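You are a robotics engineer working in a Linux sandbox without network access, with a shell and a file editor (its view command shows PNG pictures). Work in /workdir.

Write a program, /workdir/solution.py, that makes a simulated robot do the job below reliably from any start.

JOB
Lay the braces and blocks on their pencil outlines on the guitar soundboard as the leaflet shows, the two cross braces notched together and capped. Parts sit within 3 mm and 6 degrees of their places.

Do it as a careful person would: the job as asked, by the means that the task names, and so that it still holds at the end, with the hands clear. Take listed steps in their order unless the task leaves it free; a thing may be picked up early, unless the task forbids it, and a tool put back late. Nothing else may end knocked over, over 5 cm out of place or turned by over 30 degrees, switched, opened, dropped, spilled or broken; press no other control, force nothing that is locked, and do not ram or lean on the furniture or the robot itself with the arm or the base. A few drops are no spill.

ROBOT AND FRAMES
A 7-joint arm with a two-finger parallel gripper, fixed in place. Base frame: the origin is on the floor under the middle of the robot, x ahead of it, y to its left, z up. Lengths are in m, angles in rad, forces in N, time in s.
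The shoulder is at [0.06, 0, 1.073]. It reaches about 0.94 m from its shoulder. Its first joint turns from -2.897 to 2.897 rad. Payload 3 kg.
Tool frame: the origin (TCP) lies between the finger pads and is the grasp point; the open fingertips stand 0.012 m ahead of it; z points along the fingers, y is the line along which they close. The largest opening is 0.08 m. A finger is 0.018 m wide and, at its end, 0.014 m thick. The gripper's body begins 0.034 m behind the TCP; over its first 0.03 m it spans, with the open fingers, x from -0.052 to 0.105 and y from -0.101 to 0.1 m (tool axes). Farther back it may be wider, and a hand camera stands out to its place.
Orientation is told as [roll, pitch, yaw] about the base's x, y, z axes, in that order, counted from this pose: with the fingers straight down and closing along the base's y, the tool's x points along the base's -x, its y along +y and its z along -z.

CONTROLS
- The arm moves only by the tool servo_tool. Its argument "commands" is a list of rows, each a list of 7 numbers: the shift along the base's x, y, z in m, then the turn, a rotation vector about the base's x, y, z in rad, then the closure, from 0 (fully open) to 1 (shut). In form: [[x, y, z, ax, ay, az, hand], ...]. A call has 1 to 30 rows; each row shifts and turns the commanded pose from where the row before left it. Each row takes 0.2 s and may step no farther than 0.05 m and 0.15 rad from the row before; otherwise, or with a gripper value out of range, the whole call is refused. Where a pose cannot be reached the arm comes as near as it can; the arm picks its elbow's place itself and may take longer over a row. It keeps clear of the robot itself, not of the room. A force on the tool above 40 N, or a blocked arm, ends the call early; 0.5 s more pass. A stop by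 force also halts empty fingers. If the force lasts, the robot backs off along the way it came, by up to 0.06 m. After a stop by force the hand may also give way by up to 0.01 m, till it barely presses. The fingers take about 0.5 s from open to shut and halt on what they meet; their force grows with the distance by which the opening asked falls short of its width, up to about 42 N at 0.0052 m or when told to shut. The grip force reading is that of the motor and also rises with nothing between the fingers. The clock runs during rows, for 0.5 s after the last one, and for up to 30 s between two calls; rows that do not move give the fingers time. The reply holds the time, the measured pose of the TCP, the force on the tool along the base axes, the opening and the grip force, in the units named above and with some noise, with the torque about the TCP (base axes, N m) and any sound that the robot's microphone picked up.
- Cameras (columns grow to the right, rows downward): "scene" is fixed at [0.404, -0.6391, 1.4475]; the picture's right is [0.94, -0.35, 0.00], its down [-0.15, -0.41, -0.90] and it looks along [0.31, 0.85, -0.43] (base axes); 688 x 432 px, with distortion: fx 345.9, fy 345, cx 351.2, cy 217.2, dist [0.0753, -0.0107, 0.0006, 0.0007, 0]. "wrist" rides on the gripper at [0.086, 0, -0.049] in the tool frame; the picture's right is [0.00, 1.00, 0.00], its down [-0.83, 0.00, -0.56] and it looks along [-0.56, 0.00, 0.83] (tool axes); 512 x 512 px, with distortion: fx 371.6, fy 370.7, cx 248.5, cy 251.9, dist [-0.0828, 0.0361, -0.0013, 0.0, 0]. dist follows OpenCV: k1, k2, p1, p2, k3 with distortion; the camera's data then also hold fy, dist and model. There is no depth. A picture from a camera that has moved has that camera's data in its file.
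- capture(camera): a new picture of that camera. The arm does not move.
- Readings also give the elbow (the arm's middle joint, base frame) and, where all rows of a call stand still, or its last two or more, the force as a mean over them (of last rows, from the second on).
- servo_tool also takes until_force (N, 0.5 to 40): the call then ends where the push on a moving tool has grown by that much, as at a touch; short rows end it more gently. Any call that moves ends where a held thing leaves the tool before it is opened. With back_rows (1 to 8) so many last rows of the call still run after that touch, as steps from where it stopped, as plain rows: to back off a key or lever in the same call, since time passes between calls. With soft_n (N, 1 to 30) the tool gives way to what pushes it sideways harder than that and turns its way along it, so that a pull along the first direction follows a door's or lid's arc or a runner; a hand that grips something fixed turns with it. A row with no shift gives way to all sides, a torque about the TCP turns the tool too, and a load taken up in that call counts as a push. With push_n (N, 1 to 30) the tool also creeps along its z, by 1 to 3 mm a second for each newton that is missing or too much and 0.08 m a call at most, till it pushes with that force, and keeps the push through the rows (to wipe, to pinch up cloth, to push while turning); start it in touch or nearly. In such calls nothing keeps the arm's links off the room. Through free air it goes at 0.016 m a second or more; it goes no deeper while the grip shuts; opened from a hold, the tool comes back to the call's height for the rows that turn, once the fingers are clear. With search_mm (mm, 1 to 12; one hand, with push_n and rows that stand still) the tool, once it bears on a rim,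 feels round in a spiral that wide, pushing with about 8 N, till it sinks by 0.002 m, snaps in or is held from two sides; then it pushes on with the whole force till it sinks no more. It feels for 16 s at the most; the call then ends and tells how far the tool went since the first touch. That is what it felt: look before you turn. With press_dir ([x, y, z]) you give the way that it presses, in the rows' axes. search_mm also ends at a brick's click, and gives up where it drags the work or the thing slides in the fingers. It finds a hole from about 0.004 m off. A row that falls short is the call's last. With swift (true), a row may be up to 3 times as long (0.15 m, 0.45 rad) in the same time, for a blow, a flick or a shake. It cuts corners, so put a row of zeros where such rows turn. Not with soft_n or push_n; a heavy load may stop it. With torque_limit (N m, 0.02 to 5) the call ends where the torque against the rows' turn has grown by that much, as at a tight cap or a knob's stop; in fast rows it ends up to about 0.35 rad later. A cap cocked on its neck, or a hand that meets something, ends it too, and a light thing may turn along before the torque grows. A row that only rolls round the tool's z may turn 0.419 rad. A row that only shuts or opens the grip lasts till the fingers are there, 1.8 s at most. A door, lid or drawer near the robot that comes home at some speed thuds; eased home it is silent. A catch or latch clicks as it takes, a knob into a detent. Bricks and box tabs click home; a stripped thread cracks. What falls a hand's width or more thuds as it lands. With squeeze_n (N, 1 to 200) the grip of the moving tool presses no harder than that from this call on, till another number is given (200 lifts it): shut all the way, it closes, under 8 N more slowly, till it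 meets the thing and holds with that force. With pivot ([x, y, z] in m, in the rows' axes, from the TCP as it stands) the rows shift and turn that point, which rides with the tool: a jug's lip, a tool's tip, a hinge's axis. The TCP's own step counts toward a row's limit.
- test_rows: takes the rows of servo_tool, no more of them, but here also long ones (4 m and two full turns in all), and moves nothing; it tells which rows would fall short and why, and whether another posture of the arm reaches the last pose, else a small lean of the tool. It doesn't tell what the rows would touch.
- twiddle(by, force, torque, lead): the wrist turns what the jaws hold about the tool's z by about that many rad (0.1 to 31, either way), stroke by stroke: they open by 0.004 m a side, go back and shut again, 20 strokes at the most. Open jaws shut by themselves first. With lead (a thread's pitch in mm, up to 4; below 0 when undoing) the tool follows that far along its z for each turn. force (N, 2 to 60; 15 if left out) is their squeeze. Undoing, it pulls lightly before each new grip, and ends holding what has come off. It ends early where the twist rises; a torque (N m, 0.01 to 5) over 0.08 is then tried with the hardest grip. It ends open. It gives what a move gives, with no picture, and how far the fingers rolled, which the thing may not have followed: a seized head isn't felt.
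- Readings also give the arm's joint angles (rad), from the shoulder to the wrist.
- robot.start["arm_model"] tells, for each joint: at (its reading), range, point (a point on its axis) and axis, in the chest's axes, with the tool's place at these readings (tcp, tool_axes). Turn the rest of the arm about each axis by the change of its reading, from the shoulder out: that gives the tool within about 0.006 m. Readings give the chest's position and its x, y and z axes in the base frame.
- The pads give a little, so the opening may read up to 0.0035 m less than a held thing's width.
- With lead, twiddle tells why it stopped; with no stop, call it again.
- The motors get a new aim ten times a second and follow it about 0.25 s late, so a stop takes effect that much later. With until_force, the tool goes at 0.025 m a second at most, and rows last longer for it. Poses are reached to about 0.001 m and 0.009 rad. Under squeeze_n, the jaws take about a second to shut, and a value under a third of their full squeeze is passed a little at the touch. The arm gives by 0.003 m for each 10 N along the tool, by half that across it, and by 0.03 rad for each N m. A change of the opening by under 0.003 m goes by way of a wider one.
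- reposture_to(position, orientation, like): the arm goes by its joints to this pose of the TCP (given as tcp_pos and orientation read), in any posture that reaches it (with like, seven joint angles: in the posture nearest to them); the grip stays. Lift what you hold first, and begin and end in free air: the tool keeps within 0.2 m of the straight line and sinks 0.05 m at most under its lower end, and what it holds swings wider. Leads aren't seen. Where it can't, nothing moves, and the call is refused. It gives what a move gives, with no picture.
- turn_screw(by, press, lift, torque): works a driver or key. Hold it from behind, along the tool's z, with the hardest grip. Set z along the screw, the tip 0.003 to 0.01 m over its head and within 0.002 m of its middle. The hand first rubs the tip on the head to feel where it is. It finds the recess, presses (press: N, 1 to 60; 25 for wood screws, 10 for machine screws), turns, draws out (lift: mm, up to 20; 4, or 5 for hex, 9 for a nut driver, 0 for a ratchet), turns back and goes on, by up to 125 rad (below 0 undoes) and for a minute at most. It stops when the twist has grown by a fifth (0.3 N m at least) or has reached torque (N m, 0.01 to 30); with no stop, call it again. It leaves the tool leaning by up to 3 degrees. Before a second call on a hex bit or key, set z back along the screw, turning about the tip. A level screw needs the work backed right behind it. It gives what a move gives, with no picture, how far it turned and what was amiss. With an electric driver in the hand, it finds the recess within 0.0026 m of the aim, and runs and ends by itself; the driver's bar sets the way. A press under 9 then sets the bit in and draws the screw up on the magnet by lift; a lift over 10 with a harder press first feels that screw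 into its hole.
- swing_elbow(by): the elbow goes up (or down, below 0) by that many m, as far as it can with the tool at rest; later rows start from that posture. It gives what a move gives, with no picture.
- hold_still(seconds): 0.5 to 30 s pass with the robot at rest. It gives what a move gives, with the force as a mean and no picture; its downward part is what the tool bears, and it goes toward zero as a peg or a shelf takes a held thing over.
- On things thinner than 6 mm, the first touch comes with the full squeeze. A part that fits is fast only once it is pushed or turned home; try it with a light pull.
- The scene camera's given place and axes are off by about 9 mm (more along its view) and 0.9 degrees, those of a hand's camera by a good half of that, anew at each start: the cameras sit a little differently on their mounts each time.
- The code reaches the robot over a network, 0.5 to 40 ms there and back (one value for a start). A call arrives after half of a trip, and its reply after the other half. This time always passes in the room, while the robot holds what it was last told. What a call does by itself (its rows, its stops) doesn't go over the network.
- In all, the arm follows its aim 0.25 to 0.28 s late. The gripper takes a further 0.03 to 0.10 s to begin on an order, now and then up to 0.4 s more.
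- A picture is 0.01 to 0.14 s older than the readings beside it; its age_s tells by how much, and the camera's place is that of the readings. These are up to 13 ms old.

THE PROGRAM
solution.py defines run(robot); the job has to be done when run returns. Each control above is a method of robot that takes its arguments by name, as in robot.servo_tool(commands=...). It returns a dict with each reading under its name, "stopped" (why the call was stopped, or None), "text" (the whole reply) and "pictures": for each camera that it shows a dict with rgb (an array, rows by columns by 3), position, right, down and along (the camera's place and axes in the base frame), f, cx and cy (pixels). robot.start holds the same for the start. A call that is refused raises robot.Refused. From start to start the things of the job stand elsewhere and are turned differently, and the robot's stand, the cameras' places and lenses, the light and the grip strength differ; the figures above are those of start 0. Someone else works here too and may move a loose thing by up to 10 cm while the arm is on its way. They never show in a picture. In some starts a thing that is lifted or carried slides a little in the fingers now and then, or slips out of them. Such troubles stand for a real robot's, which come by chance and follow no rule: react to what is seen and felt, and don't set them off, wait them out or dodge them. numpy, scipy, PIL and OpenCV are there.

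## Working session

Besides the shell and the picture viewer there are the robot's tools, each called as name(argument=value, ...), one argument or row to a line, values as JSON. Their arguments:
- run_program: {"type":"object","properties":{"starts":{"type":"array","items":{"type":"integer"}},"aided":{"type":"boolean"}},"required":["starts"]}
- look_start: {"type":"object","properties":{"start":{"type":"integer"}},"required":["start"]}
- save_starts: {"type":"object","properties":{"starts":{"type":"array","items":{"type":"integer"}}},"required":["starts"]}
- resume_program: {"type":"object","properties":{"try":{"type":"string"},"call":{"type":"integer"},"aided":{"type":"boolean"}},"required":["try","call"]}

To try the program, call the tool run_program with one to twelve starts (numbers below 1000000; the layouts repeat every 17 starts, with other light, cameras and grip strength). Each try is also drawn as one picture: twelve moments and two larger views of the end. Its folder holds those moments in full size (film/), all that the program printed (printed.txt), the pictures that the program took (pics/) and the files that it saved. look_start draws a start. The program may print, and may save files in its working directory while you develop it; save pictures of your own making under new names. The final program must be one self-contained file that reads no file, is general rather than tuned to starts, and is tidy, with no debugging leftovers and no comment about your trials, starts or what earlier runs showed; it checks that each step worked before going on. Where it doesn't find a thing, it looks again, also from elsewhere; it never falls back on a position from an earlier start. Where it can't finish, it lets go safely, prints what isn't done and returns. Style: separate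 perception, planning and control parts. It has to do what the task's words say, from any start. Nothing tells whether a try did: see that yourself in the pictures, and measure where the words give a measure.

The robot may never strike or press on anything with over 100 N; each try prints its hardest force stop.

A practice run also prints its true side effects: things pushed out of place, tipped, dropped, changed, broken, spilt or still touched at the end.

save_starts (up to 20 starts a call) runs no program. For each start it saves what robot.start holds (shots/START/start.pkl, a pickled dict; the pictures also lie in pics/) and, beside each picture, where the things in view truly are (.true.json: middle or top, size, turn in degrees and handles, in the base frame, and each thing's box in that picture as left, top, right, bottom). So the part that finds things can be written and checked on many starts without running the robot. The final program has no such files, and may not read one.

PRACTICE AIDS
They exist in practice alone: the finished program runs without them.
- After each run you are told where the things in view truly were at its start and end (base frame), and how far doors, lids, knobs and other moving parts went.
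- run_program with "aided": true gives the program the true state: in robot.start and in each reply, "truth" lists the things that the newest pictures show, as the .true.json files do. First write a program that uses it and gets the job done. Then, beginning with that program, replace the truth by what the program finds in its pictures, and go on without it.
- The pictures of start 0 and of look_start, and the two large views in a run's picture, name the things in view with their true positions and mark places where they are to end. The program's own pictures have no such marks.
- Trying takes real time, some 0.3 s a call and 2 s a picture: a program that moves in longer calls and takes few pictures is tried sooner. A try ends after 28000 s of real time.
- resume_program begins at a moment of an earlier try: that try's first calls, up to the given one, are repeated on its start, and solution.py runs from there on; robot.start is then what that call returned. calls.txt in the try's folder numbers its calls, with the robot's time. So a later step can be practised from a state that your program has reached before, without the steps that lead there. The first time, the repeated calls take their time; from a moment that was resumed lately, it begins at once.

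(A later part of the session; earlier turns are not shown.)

View /workdir/v/s0.png

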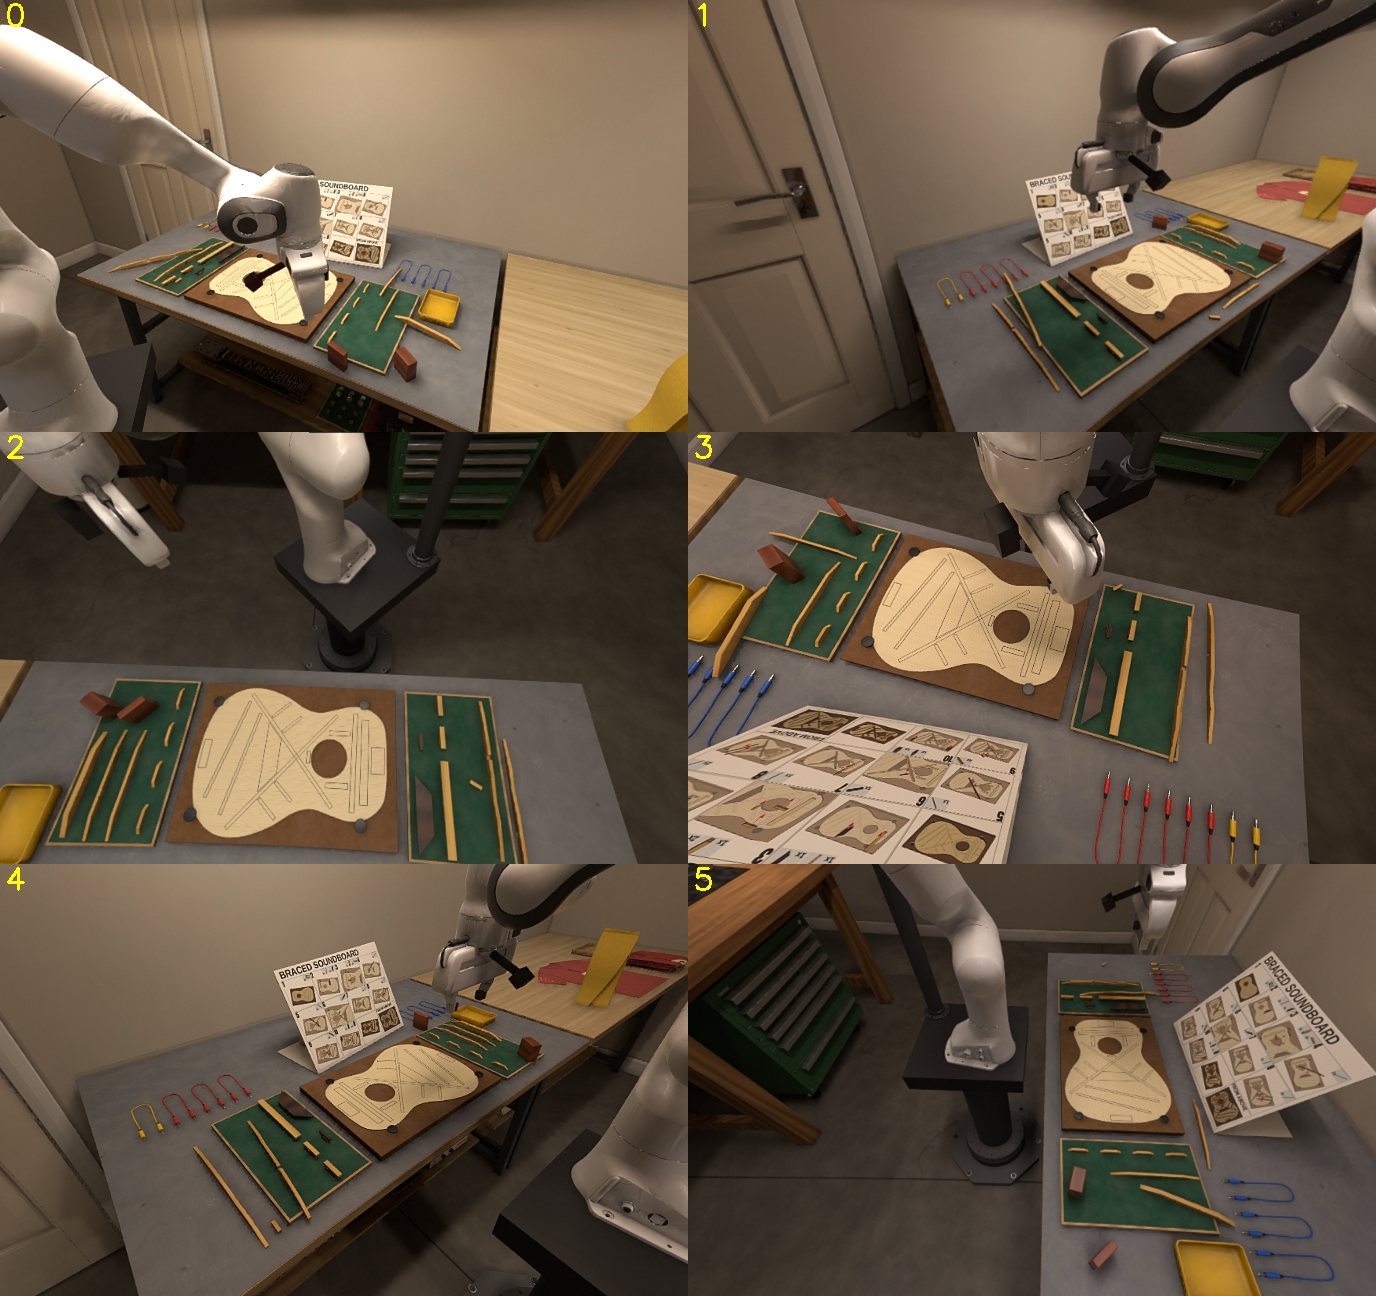

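View /workdir/v/w0.png

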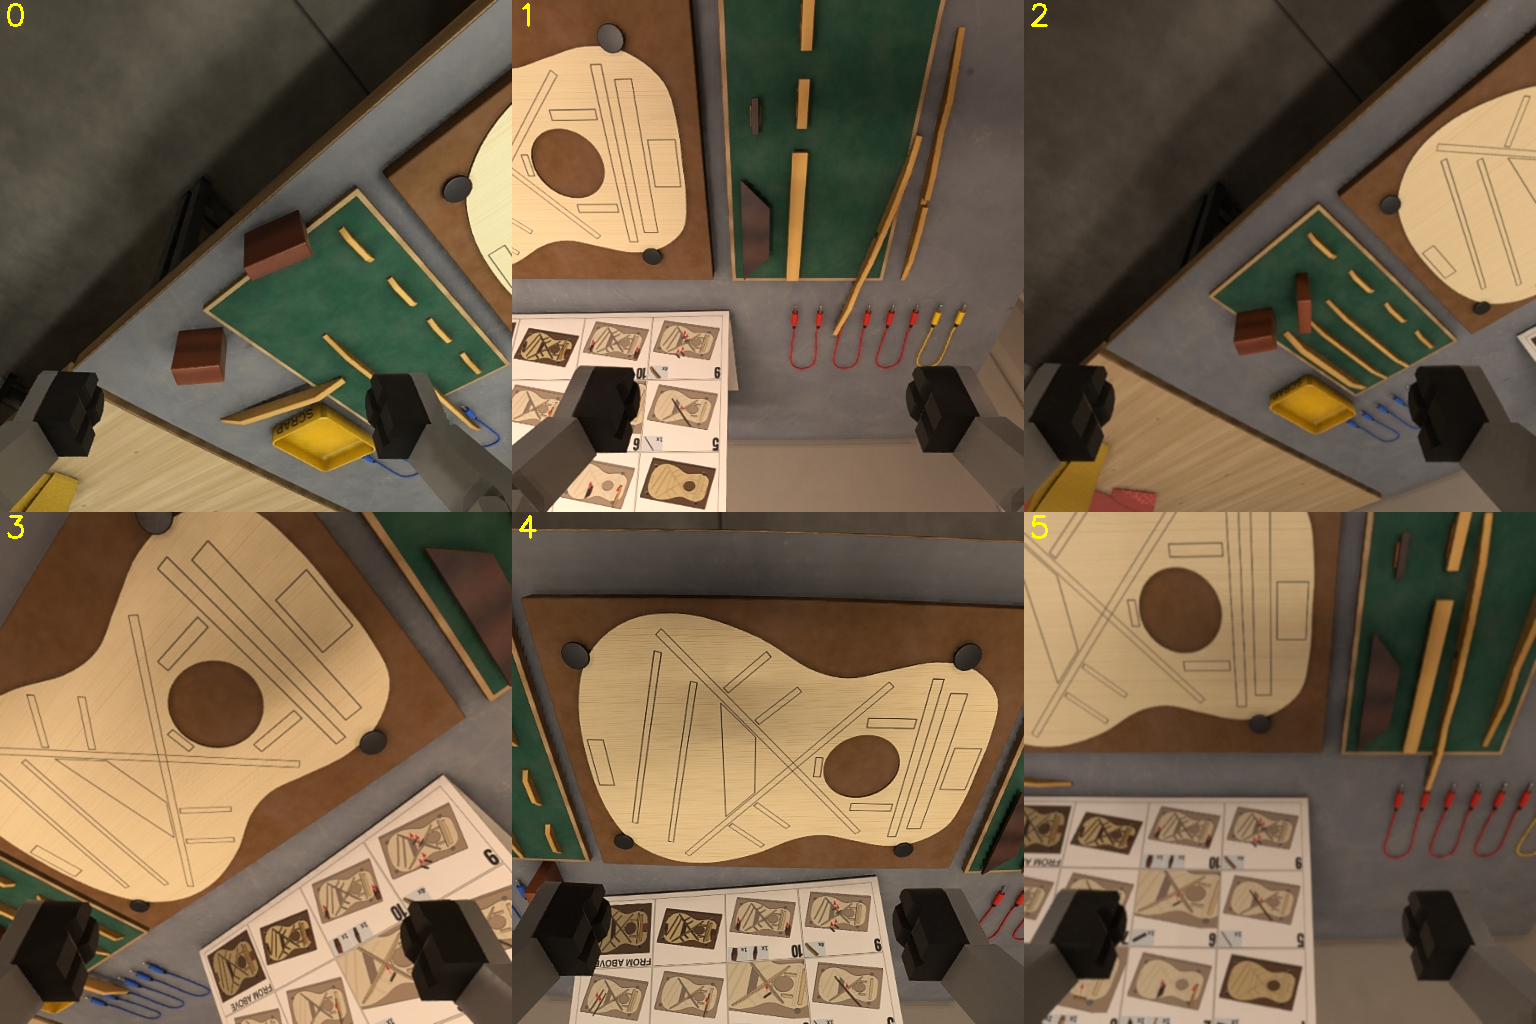

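View /workdir/v/s1.png

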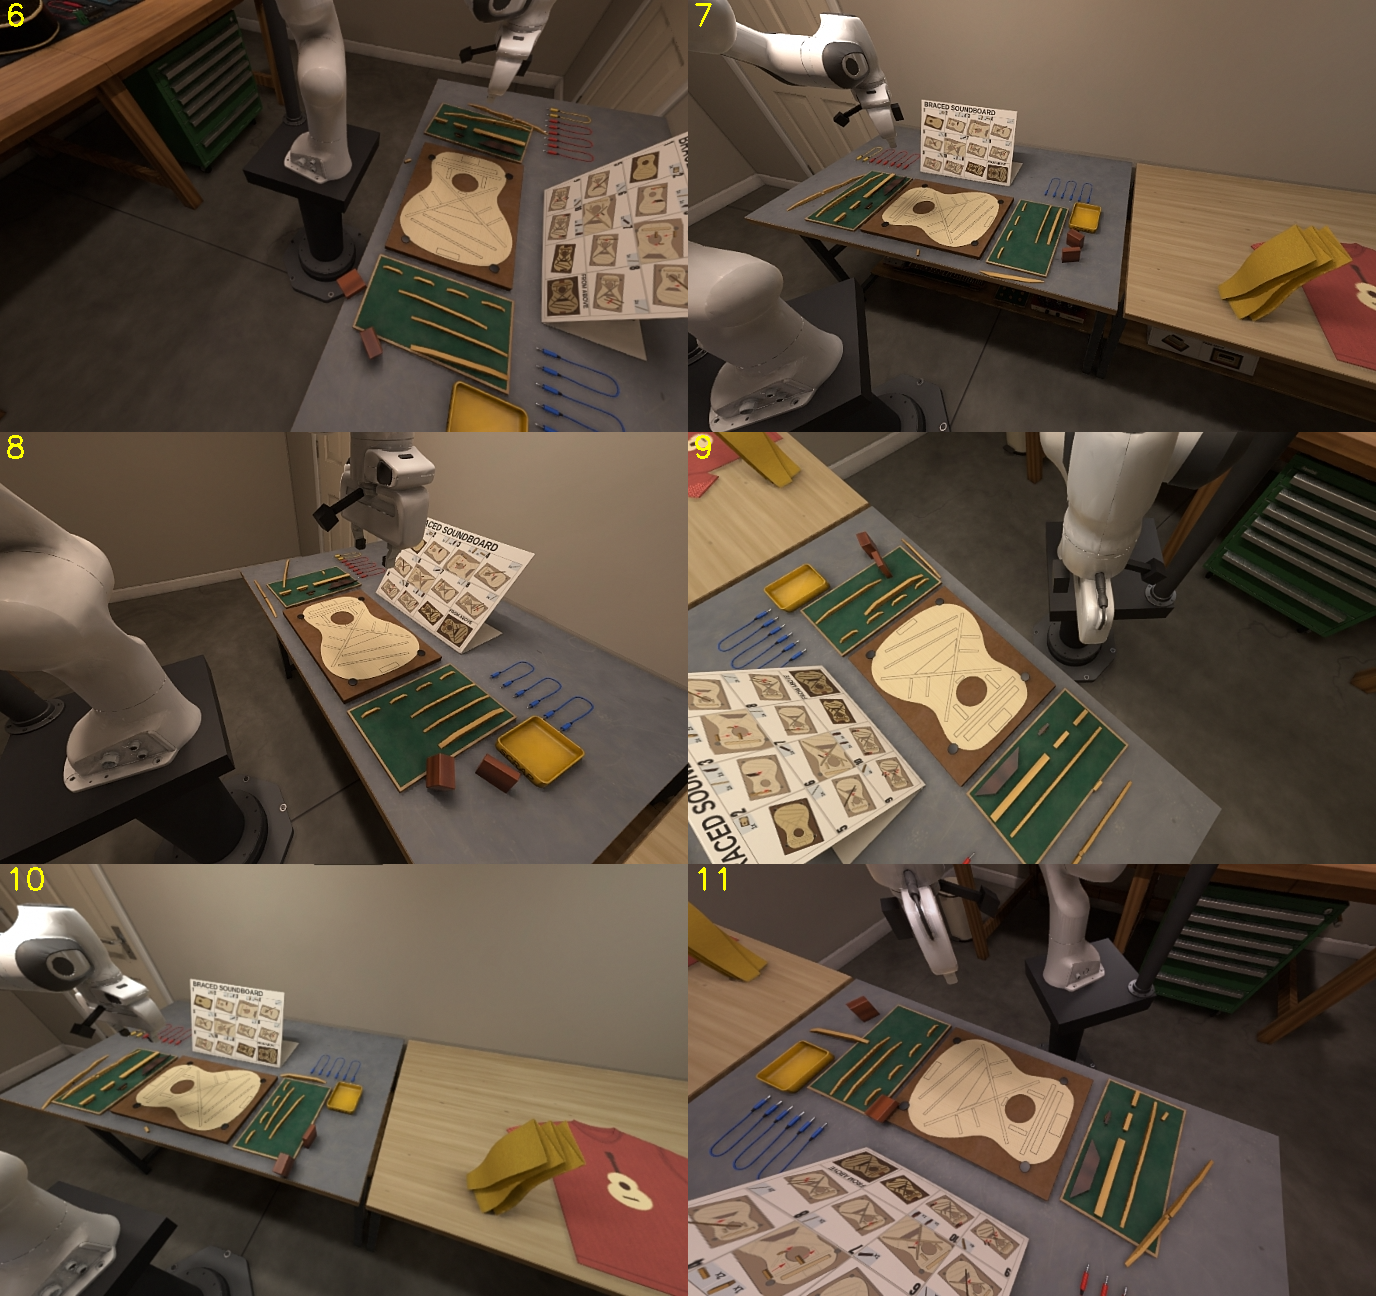

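View /workdir/v/s2.png

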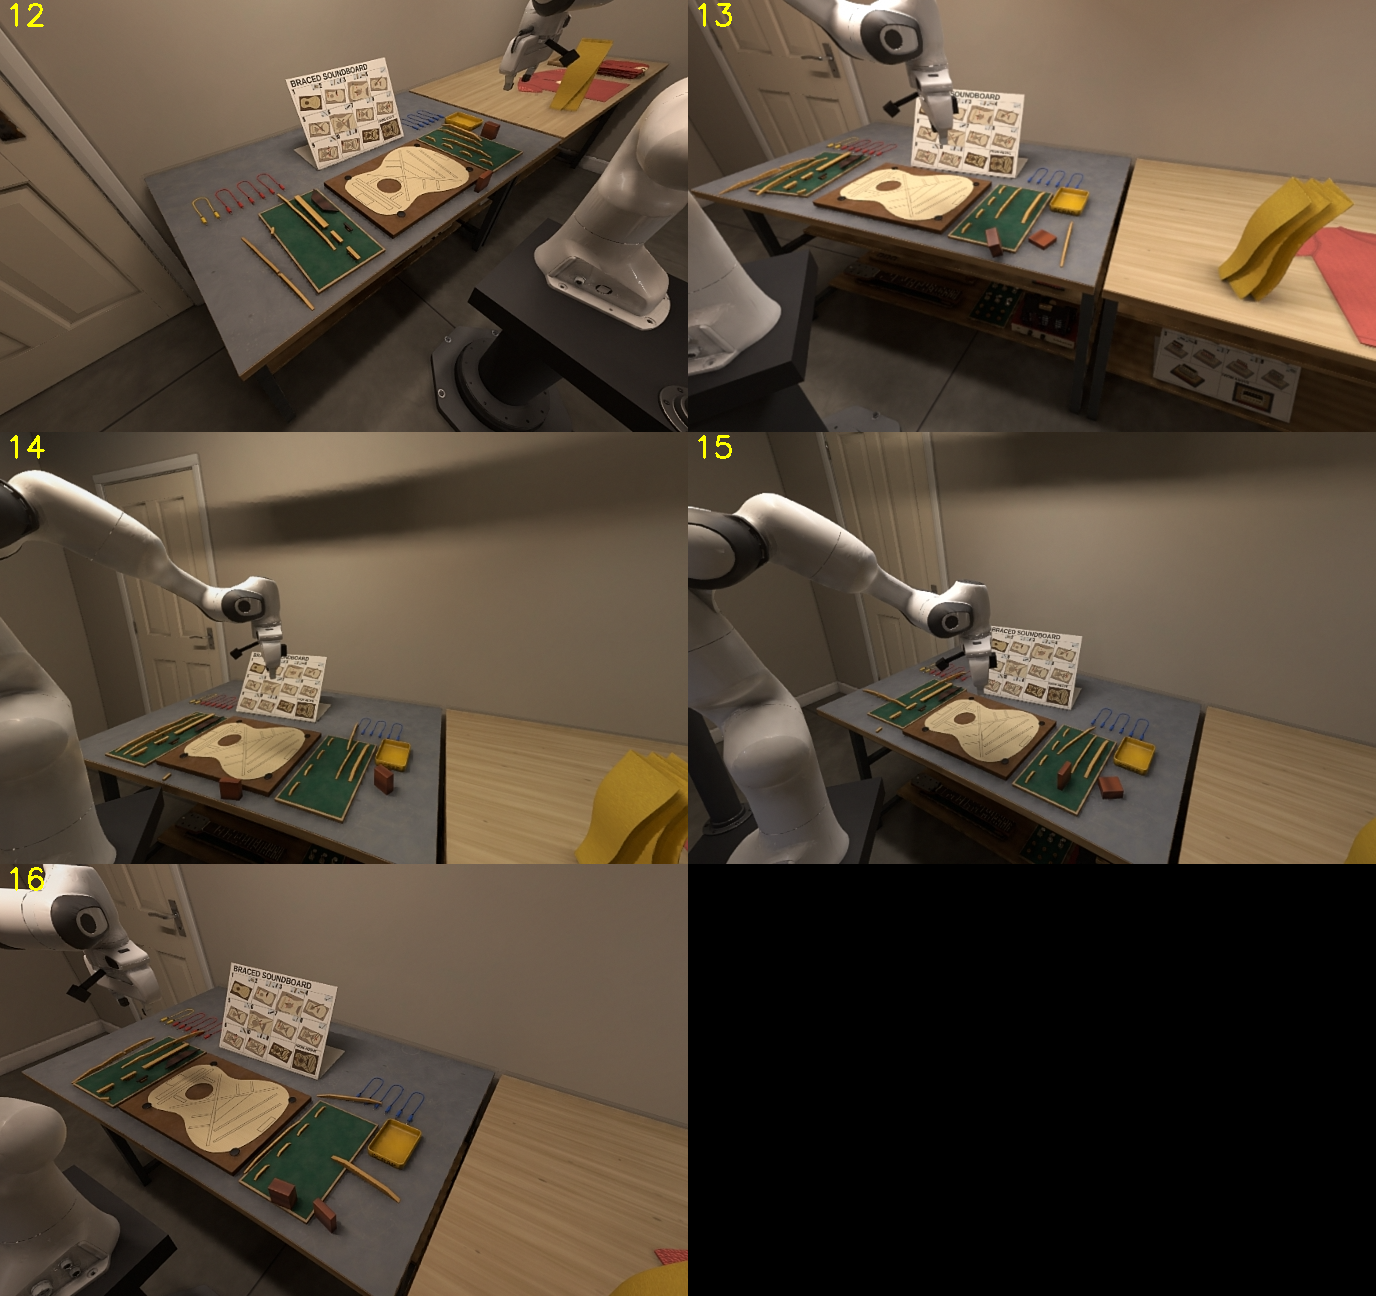

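```bash
cd /workdir; python3 - <<'E'
import json,collections
D=collections.defaultdict(list)
for s in range(17):
    t=json.load(open(f'shots/{s}/pics/000_scene.true.json'))['things']
    c=collections.Counter()
    for x in t:
        c[x['name']]+=1
        D[x['name']+str(c[x['name']])].append((s,x))
for k,v in D.items():
    print(k,set(tuple(x['size']) for s,x in v))
    print('   '+' | '.join('%d: %d,%d y%d t%d z%d-%d'%(s,x['centre'][0]*1e3,x['centre'][1]*1e3,x['yaw'],x['tilt'],round(x['foot_top_z'][0]*1e3),round(x['foot_top_z'][1]*1e3)) for s,x in v))
E
```

```text
rosewood bridge plate1 {(0.032, 0.138, 0.004)}
   0: 371,586 y-46 t0 z760-764 | 1: 572,207 y-90 t0 z760-764 | 2: 333,623 y-45 t0 z760-764 | 3: 258,622 y-45 t0 z760-764 | 4: 632,362 y-88 t0 z760-764 | 5: 522,207 y-90 t0 z760-764 | 6: 563,263 y-97 t0 z760-764 | 7: 329,622 y-45 t0 z760-764 | 8: 697,375 y-87 t0 z760-764 | 9: 292,648 y-45 t0 z760-764 | 10: 610,362 y-90 t0 z760-764 | 11: 277,643 y-48 t0 z760-764 | 12: 612,317 y-92 t0 z760-764 | 13: 260,731 y-36 t0 z760-764 | 14: 251,535 y-46 t0 z760-764 | 15: 348,632 y-45 t0 z760-764 | 16: 572,357 y-90 t0 z760-764
wide flat brace1 {(0.168, 0.016, 0.005)}
   0: 329,609 y44 t0 z760-765 | 1: 557,253 y0 t0 z760-765 | 2: 290,645 y45 t0 z760-765 | 3: 215,643 y45 t0 z760-765 | 4: 616,407 y2 t0 z760-765 | 5: 507,253 y0 t0 z760-765 | 6: 554,310 y-7 t0 z760-765 | 7: 286,643 y45 t0 z760-765 | 8: 679,420 y3 t0 z760-765 | 9: 249,670 y45 t0 z760-765 | 10: 595,408 y0 t0 z760-765 | 11: 235,667 y42 t0 z760-765 | 12: 599,364 y-2 t0 z760-765 | 13: 214,746 y54 t0 z760-765 | 14: 208,558 y44 t0 z760-765 | 15: 305,654 y45 t0 z760-765 | 16: 557,403 y0 t0 z760-765
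soundhole strip1 {(0.046, 0.01, 0.006)}
   0: 233,518 y44 t0 z760-766 | 1: 425,253 y0 t0 z760-766 | 2: 196,553 y45 t0 z760-766 | 3: 122,550 y45 t0 z760-766 | 4: 484,402 y2 t0 z760-766 | 5: 375,253 y0 t0 z760-766 | 6: 423,326 y-7 t0 z760-766 | 7: 192,550 y45 t0 z760-766 | 8: 547,413 y3 t0 z760-766 | 9: 155,578 y45 t0 z760-766 | 10: 463,407 y0 t0 z760-766 | 11: 137,578 y42 t0 z760-766 | 12: 467,369 y-2 t0 z760-766 | 13: 136,640 y54 t0 z760-766 | 14: 113,466 y44 t0 z760-766 | 15: 212,560 y45 t0 z760-766 | 16: 425,403 y0 t0 z760-766
soundhole strip2 {(0.046, 0.01, 0.006)}
   0: 183,470 y44 t0 z760-766 | 1: 355,253 y0 t0 z760-766 | 2: 146,504 y45 t0 z760-766 | 3: 72,501 y45 t0 z760-766 | 4: 414,399 y2 t0 z760-766 | 5: 305,253 y0 t0 z760-766 | 6: 353,334 y-7 t0 z760-766 | 7: 143,501 y45 t0 z760-766 | 8: 477,409 y3 t0 z760-766 | 9: 105,528 y45 t0 z760-766 | 10: 393,406 y0 t0 z760-766 | 11: 86,531 y42 t0 z760-766 | 12: 397,372 y-2 t0 z760-766 | 13: 94,584 y54 t0 z760-766 | 14: 63,417 y44 t0 z760-766 | 15: 162,511 y45 t0 z760-766 | 16: 355,403 y0 t0 z760-766
short soundhole block1 {(0.024, 0.007, 0.009)}
   0: 210,464 y50 t0 z752-761 | 1: 301,-49 y-129 t0 z740-749 | 2: 216,658 y-74 t0 z752-761 | 3: 88,448 y3 t0 z752-761 | 4: 388,538 y-178 t180 z740-749 | 6: 295,105 y-134 t0 z740-749 | 7: 344,220 y74 t0 z740-749 | 9: 81,674 y-138 t0 z752-761 | 10: 355,136 y-117 t0 z740-749 | 11: 44,596 y27 t0 z752-761 | 12: 599,484 y148 t0 z752-761 | 13: 127,532 y27 t0 z752-761 | 14: 169,250 y-123 t0 z740-749 | 15: 114,456 y58 t0 z740-749 | 16: 329,366 y123 t0 z752-761
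lower cross brace1 {(0.3, 0.007, 0.015)}
   0: 128,643 y6 t5 z740-772 | 1: 508,403 y-179 t0 z740-755 | 2: 174,663 y45 t0 z752-767 | 3: 101,686 y44 t0 z752-767 | 4: 509,475 y-5 t0 z752-767 | 5: 437,347 y0 t0 z752-767 | 6: 571,454 y162 t0 z740-755 | 7: 110,723 y26 t0 z740-755 | 8: 406,449 y89 t0 z740-755 | 9: 108,775 y-135 t0 z740-755 | 10: 524,501 y0 t0 z752-767 | 11: 142,764 y-163 t9 z740-775 | 12: 497,538 y6 t0 z740-755 | 13: 23,730 y-145 t9 z740-772 | 14: 92,577 y44 t0 z752-767 | 15: 92,682 y-48 t3 z740-773 | 16: 475,559 y-174 t0 z740-755
upper cross brace1 {(0.3, 0.007, 0.015)}
   0: 244,597 y44 t0 z752-767 | 1: 605,350 y-11 t0 z752-767 | 2: 200,749 y-137 t0 z740-755 | 3: 24,689 y49 t0 z740-755 | 4: 518,574 y-177 t0 z740-755 | 5: 504,285 y3 t0 z752-767 | 6: 506,391 y180 t0 z752-767 | 7: 186,648 y39 t0 z752-767 | 8: 546,596 y67 t3 z740-772 | 9: 164,657 y45 t0 z752-767 | 10: 477,574 y16 t0 z740-755 | 11: 150,657 y42 t0 z752-767 | 12: 591,394 y0 t0 z752-767 | 13: 97,691 y54 t0 z752-767 | 14: 123,545 y44 t0 z752-767 | 15: 315,739 y-140 t0 z752-767 | 16: 592,459 y174 t0 z752-767
rosewood lap cap1 {(0.036, 0.007, 0.005)}
   0: 274,493 y44 t0 z760-765 | 1: 437,207 y0 t0 z760-765 | 2: 237,528 y45 t0 z760-765 | 3: 163,526 y45 t0 z760-765 | 4: 498,356 y2 t0 z760-765 | 5: 387,207 y0 t0 z760-765 | 6: 429,279 y-7 t0 z760-765 | 7: 233,526 y45 t0 z760-765 | 8: 562,368 y3 t0 z760-765 | 9: 196,553 y45 t0 z760-765 | 10: 475,361 y0 t0 z760-765 | 11: 177,552 y42 t0 z760-765 | 12: 477,323 y-2 t0 z760-765 | 13: 180,623 y54 t0 z760-765 | 14: 154,441 y44 t0 z760-765 | 16: 437,357 y0 t0 z760-765
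thick upper bar1 {(0.194, 0.01, 0.016)}
   0: 866,-12 y127 t5 z740-771 | 1: 542,-487 y0 t0 z752-768 | 2: 798,110 y45 t0 z752-768 | 3: 802,168 y-128 t0 z752-768 | 4: 592,-337 y0 t0 z752-768 | 5: 546,-462 y160 t0 z752-768 | 6: 551,-447 y-174 t0 z752-768 | 7: 798,110 y45 t0 z752-768 | 8: 642,-337 y0 t0 z752-768 | 9: 614,154 y44 t0 z752-768 | 10: 723,-234 y95 t0 z740-756 | 11: 794,48 y144 t4 z740-771 | 12: 612,-387 y-4 t0 z752-768 | 13: 763,145 y45 t0 z752-768 | 14: 728,39 y45 t0 z752-768 | 15: 798,110 y45 t0 z752-768 | 16: 483,-415 y-94 t5 z740-772
long tone bar1 {(0.204, 0.006, 0.012)}
   0: 804,104 y45 t0 z752-764 | 1: 542,-445 y0 t0 z752-764 | 2: 769,139 y45 t0 z752-764 | 3: 631,30 y-46 t0 z752-764 | 4: 592,-295 y0 t0 z752-764 | 5: 643,-275 y-96 t0 z740-752 | 6: 542,-395 y0 t0 z752-764 | 7: 769,139 y45 t0 z752-764 | 8: 642,-295 y0 t0 z752-764 | 9: 733,175 y45 t0 z752-764 | 10: 529,-271 y-7 t0 z752-764 | 11: 733,175 y45 t0 z752-764 | 12: 592,-345 y0 t0 z752-764 | 13: 774,-43 y52 t0 z740-752 | 14: 698,69 y45 t0 z752-764 | 15: 769,139 y45 t0 z752-764 | 16: 702,-236 y108 t4 z740-764
long tone bar2 {(0.204, 0.006, 0.012)}
   0: 880,231 y-138 t5 z740-770 | 1: 309,-209 y90 t0 z740-752 | 2: 739,169 y45 t0 z752-764 | 3: 668,169 y45 t0 z752-764 | 4: 592,-253 y0 t0 z752-764 | 5: 492,-403 y0 t0 z752-764 | 6: 498,-350 y-3 t0 z752-764 | 7: 569,-13 y-39 t90 z740-746 | 8: 642,-253 y0 t0 z752-764 | 9: 562,13 y132 t0 z740-752 | 10: 554,-229 y0 t0 z752-764 | 11: 704,204 y45 t0 z752-764 | 12: 526,-290 y-180 t0 z752-764 | 13: 704,204 y45 t0 z752-764 | 14: 772,190 y-126 t2 z748-766 | 15: 771,208 y31 t0 z752-764 | 16: 446,-167 y-2 t0 z752-764
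neck block1 {(0.028, 0.052, 0.056)}
   0: 750,-105 y-172 t0 z740-796 | 1: 350,-458 y89 t0 z752-808 | 2: 699,0 y-166 t0 z752-808 | 3: 685,80 y9 t0 z752-808 | 4: 396,-303 y61 t0 z752-808 | 5: 305,-436 y-15 t0 z752-808 | 6: 373,-483 y-138 t18 z740-811 | 7: 814,6 y20 t0 z740-796 | 8: 497,-380 y142 t20 z740-813 | 9: 710,-13 y-154 t0 z740-796 | 10: 352,-356 y89 t18 z740-810 | 11: 716,-17 y114 t0 z740-796 | 12: 528,-452 y-97 t0 z740-796 | 13: 582,-5 y165 t21 z740-813 | 14: 745,-78 y15 t0 z740-796 | 15: 783,-9 y-10 t90 z740-768 | 16: 337,-293 y-172 t0 z752-808
tail block1 {(0.016, 0.056, 0.056)}
   0: 602,-28 y28 t0 z740-796 | 1: 703,-386 y-65 t0 z740-796 | 2: 647,62 y-87 t0 z752-808 | 3: 540,16 y11 t0 z752-808 | 4: 740,-229 y-90 t0 z740-796 | 5: 351,-567 y129 t0 z740-796 | 6: 283,-370 y0 t102 z731-768 | 7: 765,-41 y-113 t0 z740-796 | 8: 591,-428 y21 t0 z740-796 | 9: 650,71 y29 t0 z752-808 | 10: 463,-383 y84 t0 z740-796 | 11: 685,338 y135 t73 z752-785 | 12: 354,-121 y-178 t0 z740-796 | 13: 716,-11 y113 t90 z740-756 | 14: 346,75 y-124 t0 z740-796 | 15: 664,37 y133 t0 z752-808 | 16: 349,-395 y-14 t0 z740-796
finger brace1 {(0.05, 0.006, 0.01)}
   0: 782,218 y45 t0 z752-762 | 1: 607,-349 y0 t0 z752-762 | 2: 747,253 y45 t0 z752-762 | 3: 676,253 y45 t0 z752-762 | 4: 657,-199 y0 t0 z752-762 | 5: 557,-349 y0 t0 z752-762 | 6: 607,-299 y0 t0 z752-762 | 7: 747,253 y45 t0 z752-762 | 8: 707,-199 y0 t0 z752-762 | 9: 711,288 y45 t0 z752-762 | 10: 657,-199 y0 t0 z752-762 | 11: 711,288 y45 t0 z752-762 | 12: 657,-249 y0 t0 z752-762 | 13: 711,288 y45 t0 z752-762 | 14: 676,182 y45 t0 z752-762 | 15: 747,253 y45 t0 z752-762 | 16: 607,-199 y0 t0 z752-762
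finger brace2 {(0.05, 0.006, 0.01)}
   0: 725,161 y45 t0 z752-762 | 1: 527,-349 y0 t0 z752-762 | 2: 690,197 y45 t0 z752-762 | 3: 619,197 y45 t0 z752-762 | 4: 577,-199 y0 t0 z752-762 | 5: 477,-349 y0 t0 z752-762 | 6: 527,-299 y0 t0 z752-762 | 7: 690,197 y45 t0 z752-762 | 8: 627,-199 y0 t0 z752-762 | 9: 655,232 y45 t0 z752-762 | 10: 577,-199 y0 t0 z752-762 | 11: 655,232 y45 t0 z752-762 | 12: 577,-249 y0 t0 z752-762 | 13: 655,232 y45 t0 z752-762 | 14: 619,126 y45 t0 z752-762 | 15: 690,197 y45 t0 z752-762 | 16: 527,-199 y0 t0 z752-762
finger brace3 {(0.05, 0.006, 0.01)}
   0: 669,105 y45 t0 z752-762 | 1: 447,-349 y0 t0 z752-762 | 2: 634,140 y45 t0 z752-762 | 3: 563,140 y45 t0 z752-762 | 4: 497,-199 y0 t0 z752-762 | 5: 397,-349 y0 t0 z752-762 | 6: 447,-299 y0 t0 z752-762 | 7: 634,140 y45 t0 z752-762 | 8: 547,-199 y0 t0 z752-762 | 9: 598,175 y45 t0 z752-762 | 10: 497,-199 y0 t0 z752-762 | 11: 598,175 y45 t0 z752-762 | 12: 497,-249 y0 t0 z752-762 | 13: 598,175 y45 t0 z752-762 | 14: 563,69 y45 t0 z752-762 | 15: 634,140 y45 t0 z752-762 | 16: 447,-199 y0 t0 z752-762
finger brace4 {(0.05, 0.006, 0.01)}
   5: 317,-349 y0 t0 z752-762 | 8: 467,-199 y0 t0 z752-762 | 15: 577,83 y45 t0 z752-762
```

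```bash
cd /workdir; mkdir -p dev; cat > dev/base0.py <<'E'
import numpy as np, cv2, pickle, time
from scipy.spatial.transform import Rotation as Rot
R0=np.diag([-1.,1.,-1.])
def Rof(o): return Rot.from_euler('xyz',o).as_matrix()@R0
class A:
    def __init__(s,r):
        s.r=r; s.last=r.start; s.p=np.array(r.start['tcp_pos']); s.R=Rof(r.start['orientation']); s.g=0; s.n=0
    def move(s,p,R,g=None,step=0.04,**k):
        if g is not None: s.g=g
        p=np.array(p,float); d=p-s.p; w=Rot.from_matrix(R@s.R.T).as_rotvec()
        n=int(max(1,np.ceil(np.linalg.norm(d)/step),np.ceil(np.linalg.norm(w)/0.14)))
        rows=[list(d/n)+list(w/n)+[s.g]]*n
        for i in range(0,n,30):
            s.last=s.r.servo_tool(commands=rows[i:i+30],**k)
        s.p=p; s.R=R
        print('move',np.round(p,4),'->',s.last['tcp_pos'],s.last['orientation'],s.last['stopped'],s.last['joint angles'],s.last['t'],list(s.last.get('pictures',{}).keys()))
        return s.last
    def cap(s,name,cam='wrist'):
        r=s.r.capture(camera=cam)
        pickle.dump({k:(dict((c,dict(q)) for c,q in v.items()) if k=='pictures' else v) for k,v in r.items()},open(name+'.pkl','wb'))
        return r
CP=np.array([0.086,0,-0.049]); CA=np.array([-0.5625,0,0.8268])
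def view(target,dist,yaw,pitch):
    R=Rot.from_euler('z',yaw).as_matrix()@Rot.from_euler('y',pitch).as_matrix()@R0
    c=np.array(target)-dist*(R@CA)
    return c-R@CP,R
E
cat dev/base0.py > solution.py; cat >> solution.py <<'E'
def run(robot):
    a=A(robot)
    print(robot.start.keys()); print(robot.start['truth'])
    r=a.move([0.5,0.05,1.05],R0)
    print(r['text']); print(r.keys())
    a.cap('a0')
    a.move(*view([0.55,0.08,0.76],0.36,0,0.598)); r=a.cap('a1'); print(r['text'])
    a.move(*view([0.55,0.18,0.76],0.22,0,0.598)); a.cap('a2')
    a.move(*view([0.55,-0.02,0.76],0.22,0,0.598)); a.cap('a3')
    a.move([0.55,0.08,1.05],R0)
    a.move(*view([0.85,0.08,0.88],0.36,0,-0.3)); a.cap('a4')
    a.move(*view([0.85,0.08,0.88],0.30,0,-0.3)); a.cap('a5')
E
```

```text
(no output)
```

run_program(
  starts=[4],
  aided=true,
)

```text
start 4: the program ran to its end; ended at 10 s after 13 calls; force stops 0; side effects: none; picture: runs/003_start4/film.png
truly, at the start (base frame, m): rosewood bridge plate middle [0.632, 0.362, 0.762], turned -88.0 degrees; wide flat brace middle [0.616, 0.407, 0.762], turned 2.0 degrees; soundhole strip middle [0.484, 0.402, 0.763], turned 2.0 degrees; soundhole strip middle [0.414, 0.399, 0.763], turned 2.0 degrees; short soundhole block middle [0.388, 0.538, 0.744], turned -178.0 degrees; lower cross brace middle [0.509, 0.475, 0.76], turned -5.0 degrees; upper cross brace middle [0.518, 0.574, 0.747], turned -177.0 degrees; rosewood lap cap middle [0.498, 0.356, 0.762], turned 2.0 degrees; thick upper bar middle [0.592, -0.337, 0.76], turned 0.0 degrees; long tone bar middle [0.592, -0.295, 0.758], turned 0.0 degrees; long tone bar middle [0.592, -0.253, 0.758], turned 0.0 degrees; neck block middle [0.396, -0.303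, 0.78], turned 61.0 degrees; tail block middle [0.74, -0.229, 0.768], turned -90.0 degrees; finger brace middle [0.657, -0.199, 0.757], turned 0.0 degrees; finger brace middle [0.577, -0.199, 0.757], turned 0.0 degrees; finger brace middle [0.497, -0.199, 0.757], turned 0.0 degrees
truly, at the end (base frame, m): rosewood bridge plate middle [0.632, 0.362, 0.762], turned -88.0 degrees; wide flat brace middle [0.616, 0.407, 0.762], turned 2.0 degrees; soundhole strip middle [0.484, 0.402, 0.763], turned 2.0 degrees; soundhole strip middle [0.414, 0.399, 0.763], turned 2.0 degrees; short soundhole block middle [0.388, 0.538, 0.744], turned -178.0 degrees; lower cross brace middle [0.509, 0.475, 0.76], turned -5.0 degrees; upper cross brace middle [0.518, 0.574, 0.747], turned -177.0 degrees; rosewood lap cap middle [0.498, 0.356, 0.762], turned 2.0 degrees; thick upper bar middle [0.592, -0.337, 0.76], turned 0.0 degrees; long tone bar middle [0.592, -0.295, 0.758], turned 0.0 degrees; long tone bar middle [0.592, -0.253, 0.758], turned 0.0 degrees; neck block middle [0.396, -0.303, 0.78], turned 61.0 degrees; tail block middle [0.74, -0.229, 0.768], turned -90.0 degrees; finger brace middle [0.657, -0.199, 0.757], turned 0.0 degrees; finger brace middle [0.577, -0.199, 0.757], turned 0.0 degrees; finger brace middle [0.497, -0.199, 0.757], turned 0.0 degrees
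.752, 0.764]}, {'name': 'long tone bar', 'centre': [0.592, -0.253, 0.758], 'size': [0.204, 0.006, 0.012], 'yaw': 0.0, 'tilt': 0, 'foot_top_z': [0.752, 0.764]}, {'name': 'neck block', 'centre': [0.396, -0.303, 0.78], 'size': [0.028, 0.052, 0.056], 'yaw': 61.0, 'tilt': 0, 'foot_top_z': [0.752, 0.808]}, {'name': 'tail block', 'centre': [0.74, -0.229, 0.768], 'size': [0.016, 0.056, 0.056], 'yaw': -90.0, 'tilt': 0, 'foot_top_z': [0.74, 0.796]}, {'name': 'finger brace', 'centre': [0.657, -0.199, 0.757], 'size': [0.05, 0.006, 0.01], 'yaw': 0.0, 'tilt': 0, 'foot_top_z': [0.752, 0.762]}, {'name': 'finger brace', 'centre': [0.577, -0.199, 0.757], 'size': [0.05, 0.006, 0.01], 'yaw': 0.0, 'tilt': 0, 'foot_top_z': [0.752, 0.762]}, {'name': 'finger brace', 'centre': [0.497, -0.199, 0.757], 'size': [0.05, 0.006, 0.01], 'yaw': 0.0, 'tilt': 0, 'foot_top_z': [0.752, 0.762]}]
move [0.5  0.05 1.05] -> [0.5009, 0.0485, 1.05] [0.0, 0.004, 0.0] None [0.101, -0.286, 0.007, 2.438, 0.003, 0.991, 0.108] 1.2 []
t: 1.2
tcp_pos: [0.5009, 0.0485, 1.05]
orientation: [0.0, 0.004, 0.0]
wrist_force: [-0.4, 0.1, 0.6]
moment: [-0.03, 0.04, -0.01]
width: 0.0801
grip_force: 0.1
joint angles: [0.101, -0.286, 0.007, 2.438, 0.003, 0.991, 0.108]
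elbow: [0.0492, -0.0022, 1.4011]
joints allow a turn about the tool's z of: [2.094, -4.538]
chest position: [0.0, 0.0001, 1.0731]
chest axes: [[1.0, 0.0, -0.0001], [0.0, 1.0, 0.0], [0.0001, 0.0, 1.0]]
dict_keys(['stopped', 'text', 't', 'tcp_pos', 'orientation', 'wrist_force', 'moment', 'width', 'grip_force', 'joint angles', 'elbow', "joints allow a turn about the tool's z of", 'chest position', 'chest axes', 'truth', 'pictures'])
move [0.5937 0.08   1.0311] -> [0.5939, 0.0792, 1.0317] [0.005, 0.599, 0.004] None [0.105, 0.394, 0.016, 1.595, 0.066, 1.745, 0.11] 2.8 []
taken
move [0.5936 0.18   0.8911] -> [0.5921, 0.1801, 0.8925] [0.004, 0.597, 0.004] None [0.208, 0.606, 0.077, 1.639, 0.117, 1.475, 0.237] 4.3 []
move [ 0.5936 -0.02    0.8911] -> [0.5928, -0.0227, 0.8899] [0.009, 0.597, 0.005] None [0.005, 0.541, -0.049, 1.749, 0.005, 1.449, -0.049] 5.9 []
move [0.55 0.08 1.05] -> [0.5503, 0.0799, 1.0483] [0.0, -0.002, 0.0] None [0.122, -0.126, 0.038, 2.278, 0.005, 0.99, 0.157] 7.5 []
move [0.6652 0.08   1.0831] -> [0.6648, 0.0806, 1.0804] [-0.002, -0.297, 0.0] None [0.108, 0.044, 0.033, 2.082, -0.068, 0.724, 0.183] 8.6 []
move [0.7121 0.08   1.0457] -> [0.7117, 0.0801, 1.0455] [-0.002, -0.298, 0.0] None [0.103, 0.215, 0.028, 1.95, -0.073, 0.682, 0.178] 9.5 []
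```

```bash
cd /workdir; ls -R runs/003_start4 | head -50; cat runs/003_start4/calls.txt | cut -c1-200; python3 - <<'E'
import pickle,cv2
for n in ['a1','a2','a3','a4','a5']:
    d=pickle.load(open(f'runs/003_start4/{n}.pkl','rb'))
    im=d['pictures']['wrist']['rgb'][::-1,::-1,::-1]
    cv2.imwrite(f'v/{n}.png',cv2.resize(im,None,fx=2.5,fy=2.5,interpolation=cv2.INTER_CUBIC))
print(d.keys())
E
```

```text
runs/003_start4:
a0.pkl
a1.pkl
a2.pkl
a3.pkl
a4.pkl
a5.pkl
calls.txt
film
film.png
pics
printed.txt
solution.py

runs/003_start4/film:
00_0s.png
01_0s.png
02_0s.png
03_6s.png
04_6s.png
05_6s.png
06_6s.png
07_6s.png
08_6s.png
09_10s.png
10_10s.png
11_10s.png

runs/003_start4/pics:
000_scene.json
000_scene.png
000_wrist.json
000_wrist.png
002_wrist.json
002_wrist.png
004_wrist.json
004_wrist.png
006_wrist.json
006_wrist.png
009_wrist.json
009_wrist.png
012_wrist.json
012_wrist.png
014_wrist.json
014_wrist.png
1 1.2 s servo_tool
2 1.2 s capture
3 2.8 s servo_tool
4 2.8 s capture
5 4.3 s servo_tool
6 4.4 s capture
7 5.9 s servo_tool
8 5.9 s capture
9 7.5 s servo_tool
10 8.6 s servo_tool
11 8.6 s capture
12 9.5 s servo_tool
13 9.5 s capture
dict_keys(['stopped', 'text', 'taken', 'truth', 'pictures'])
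```

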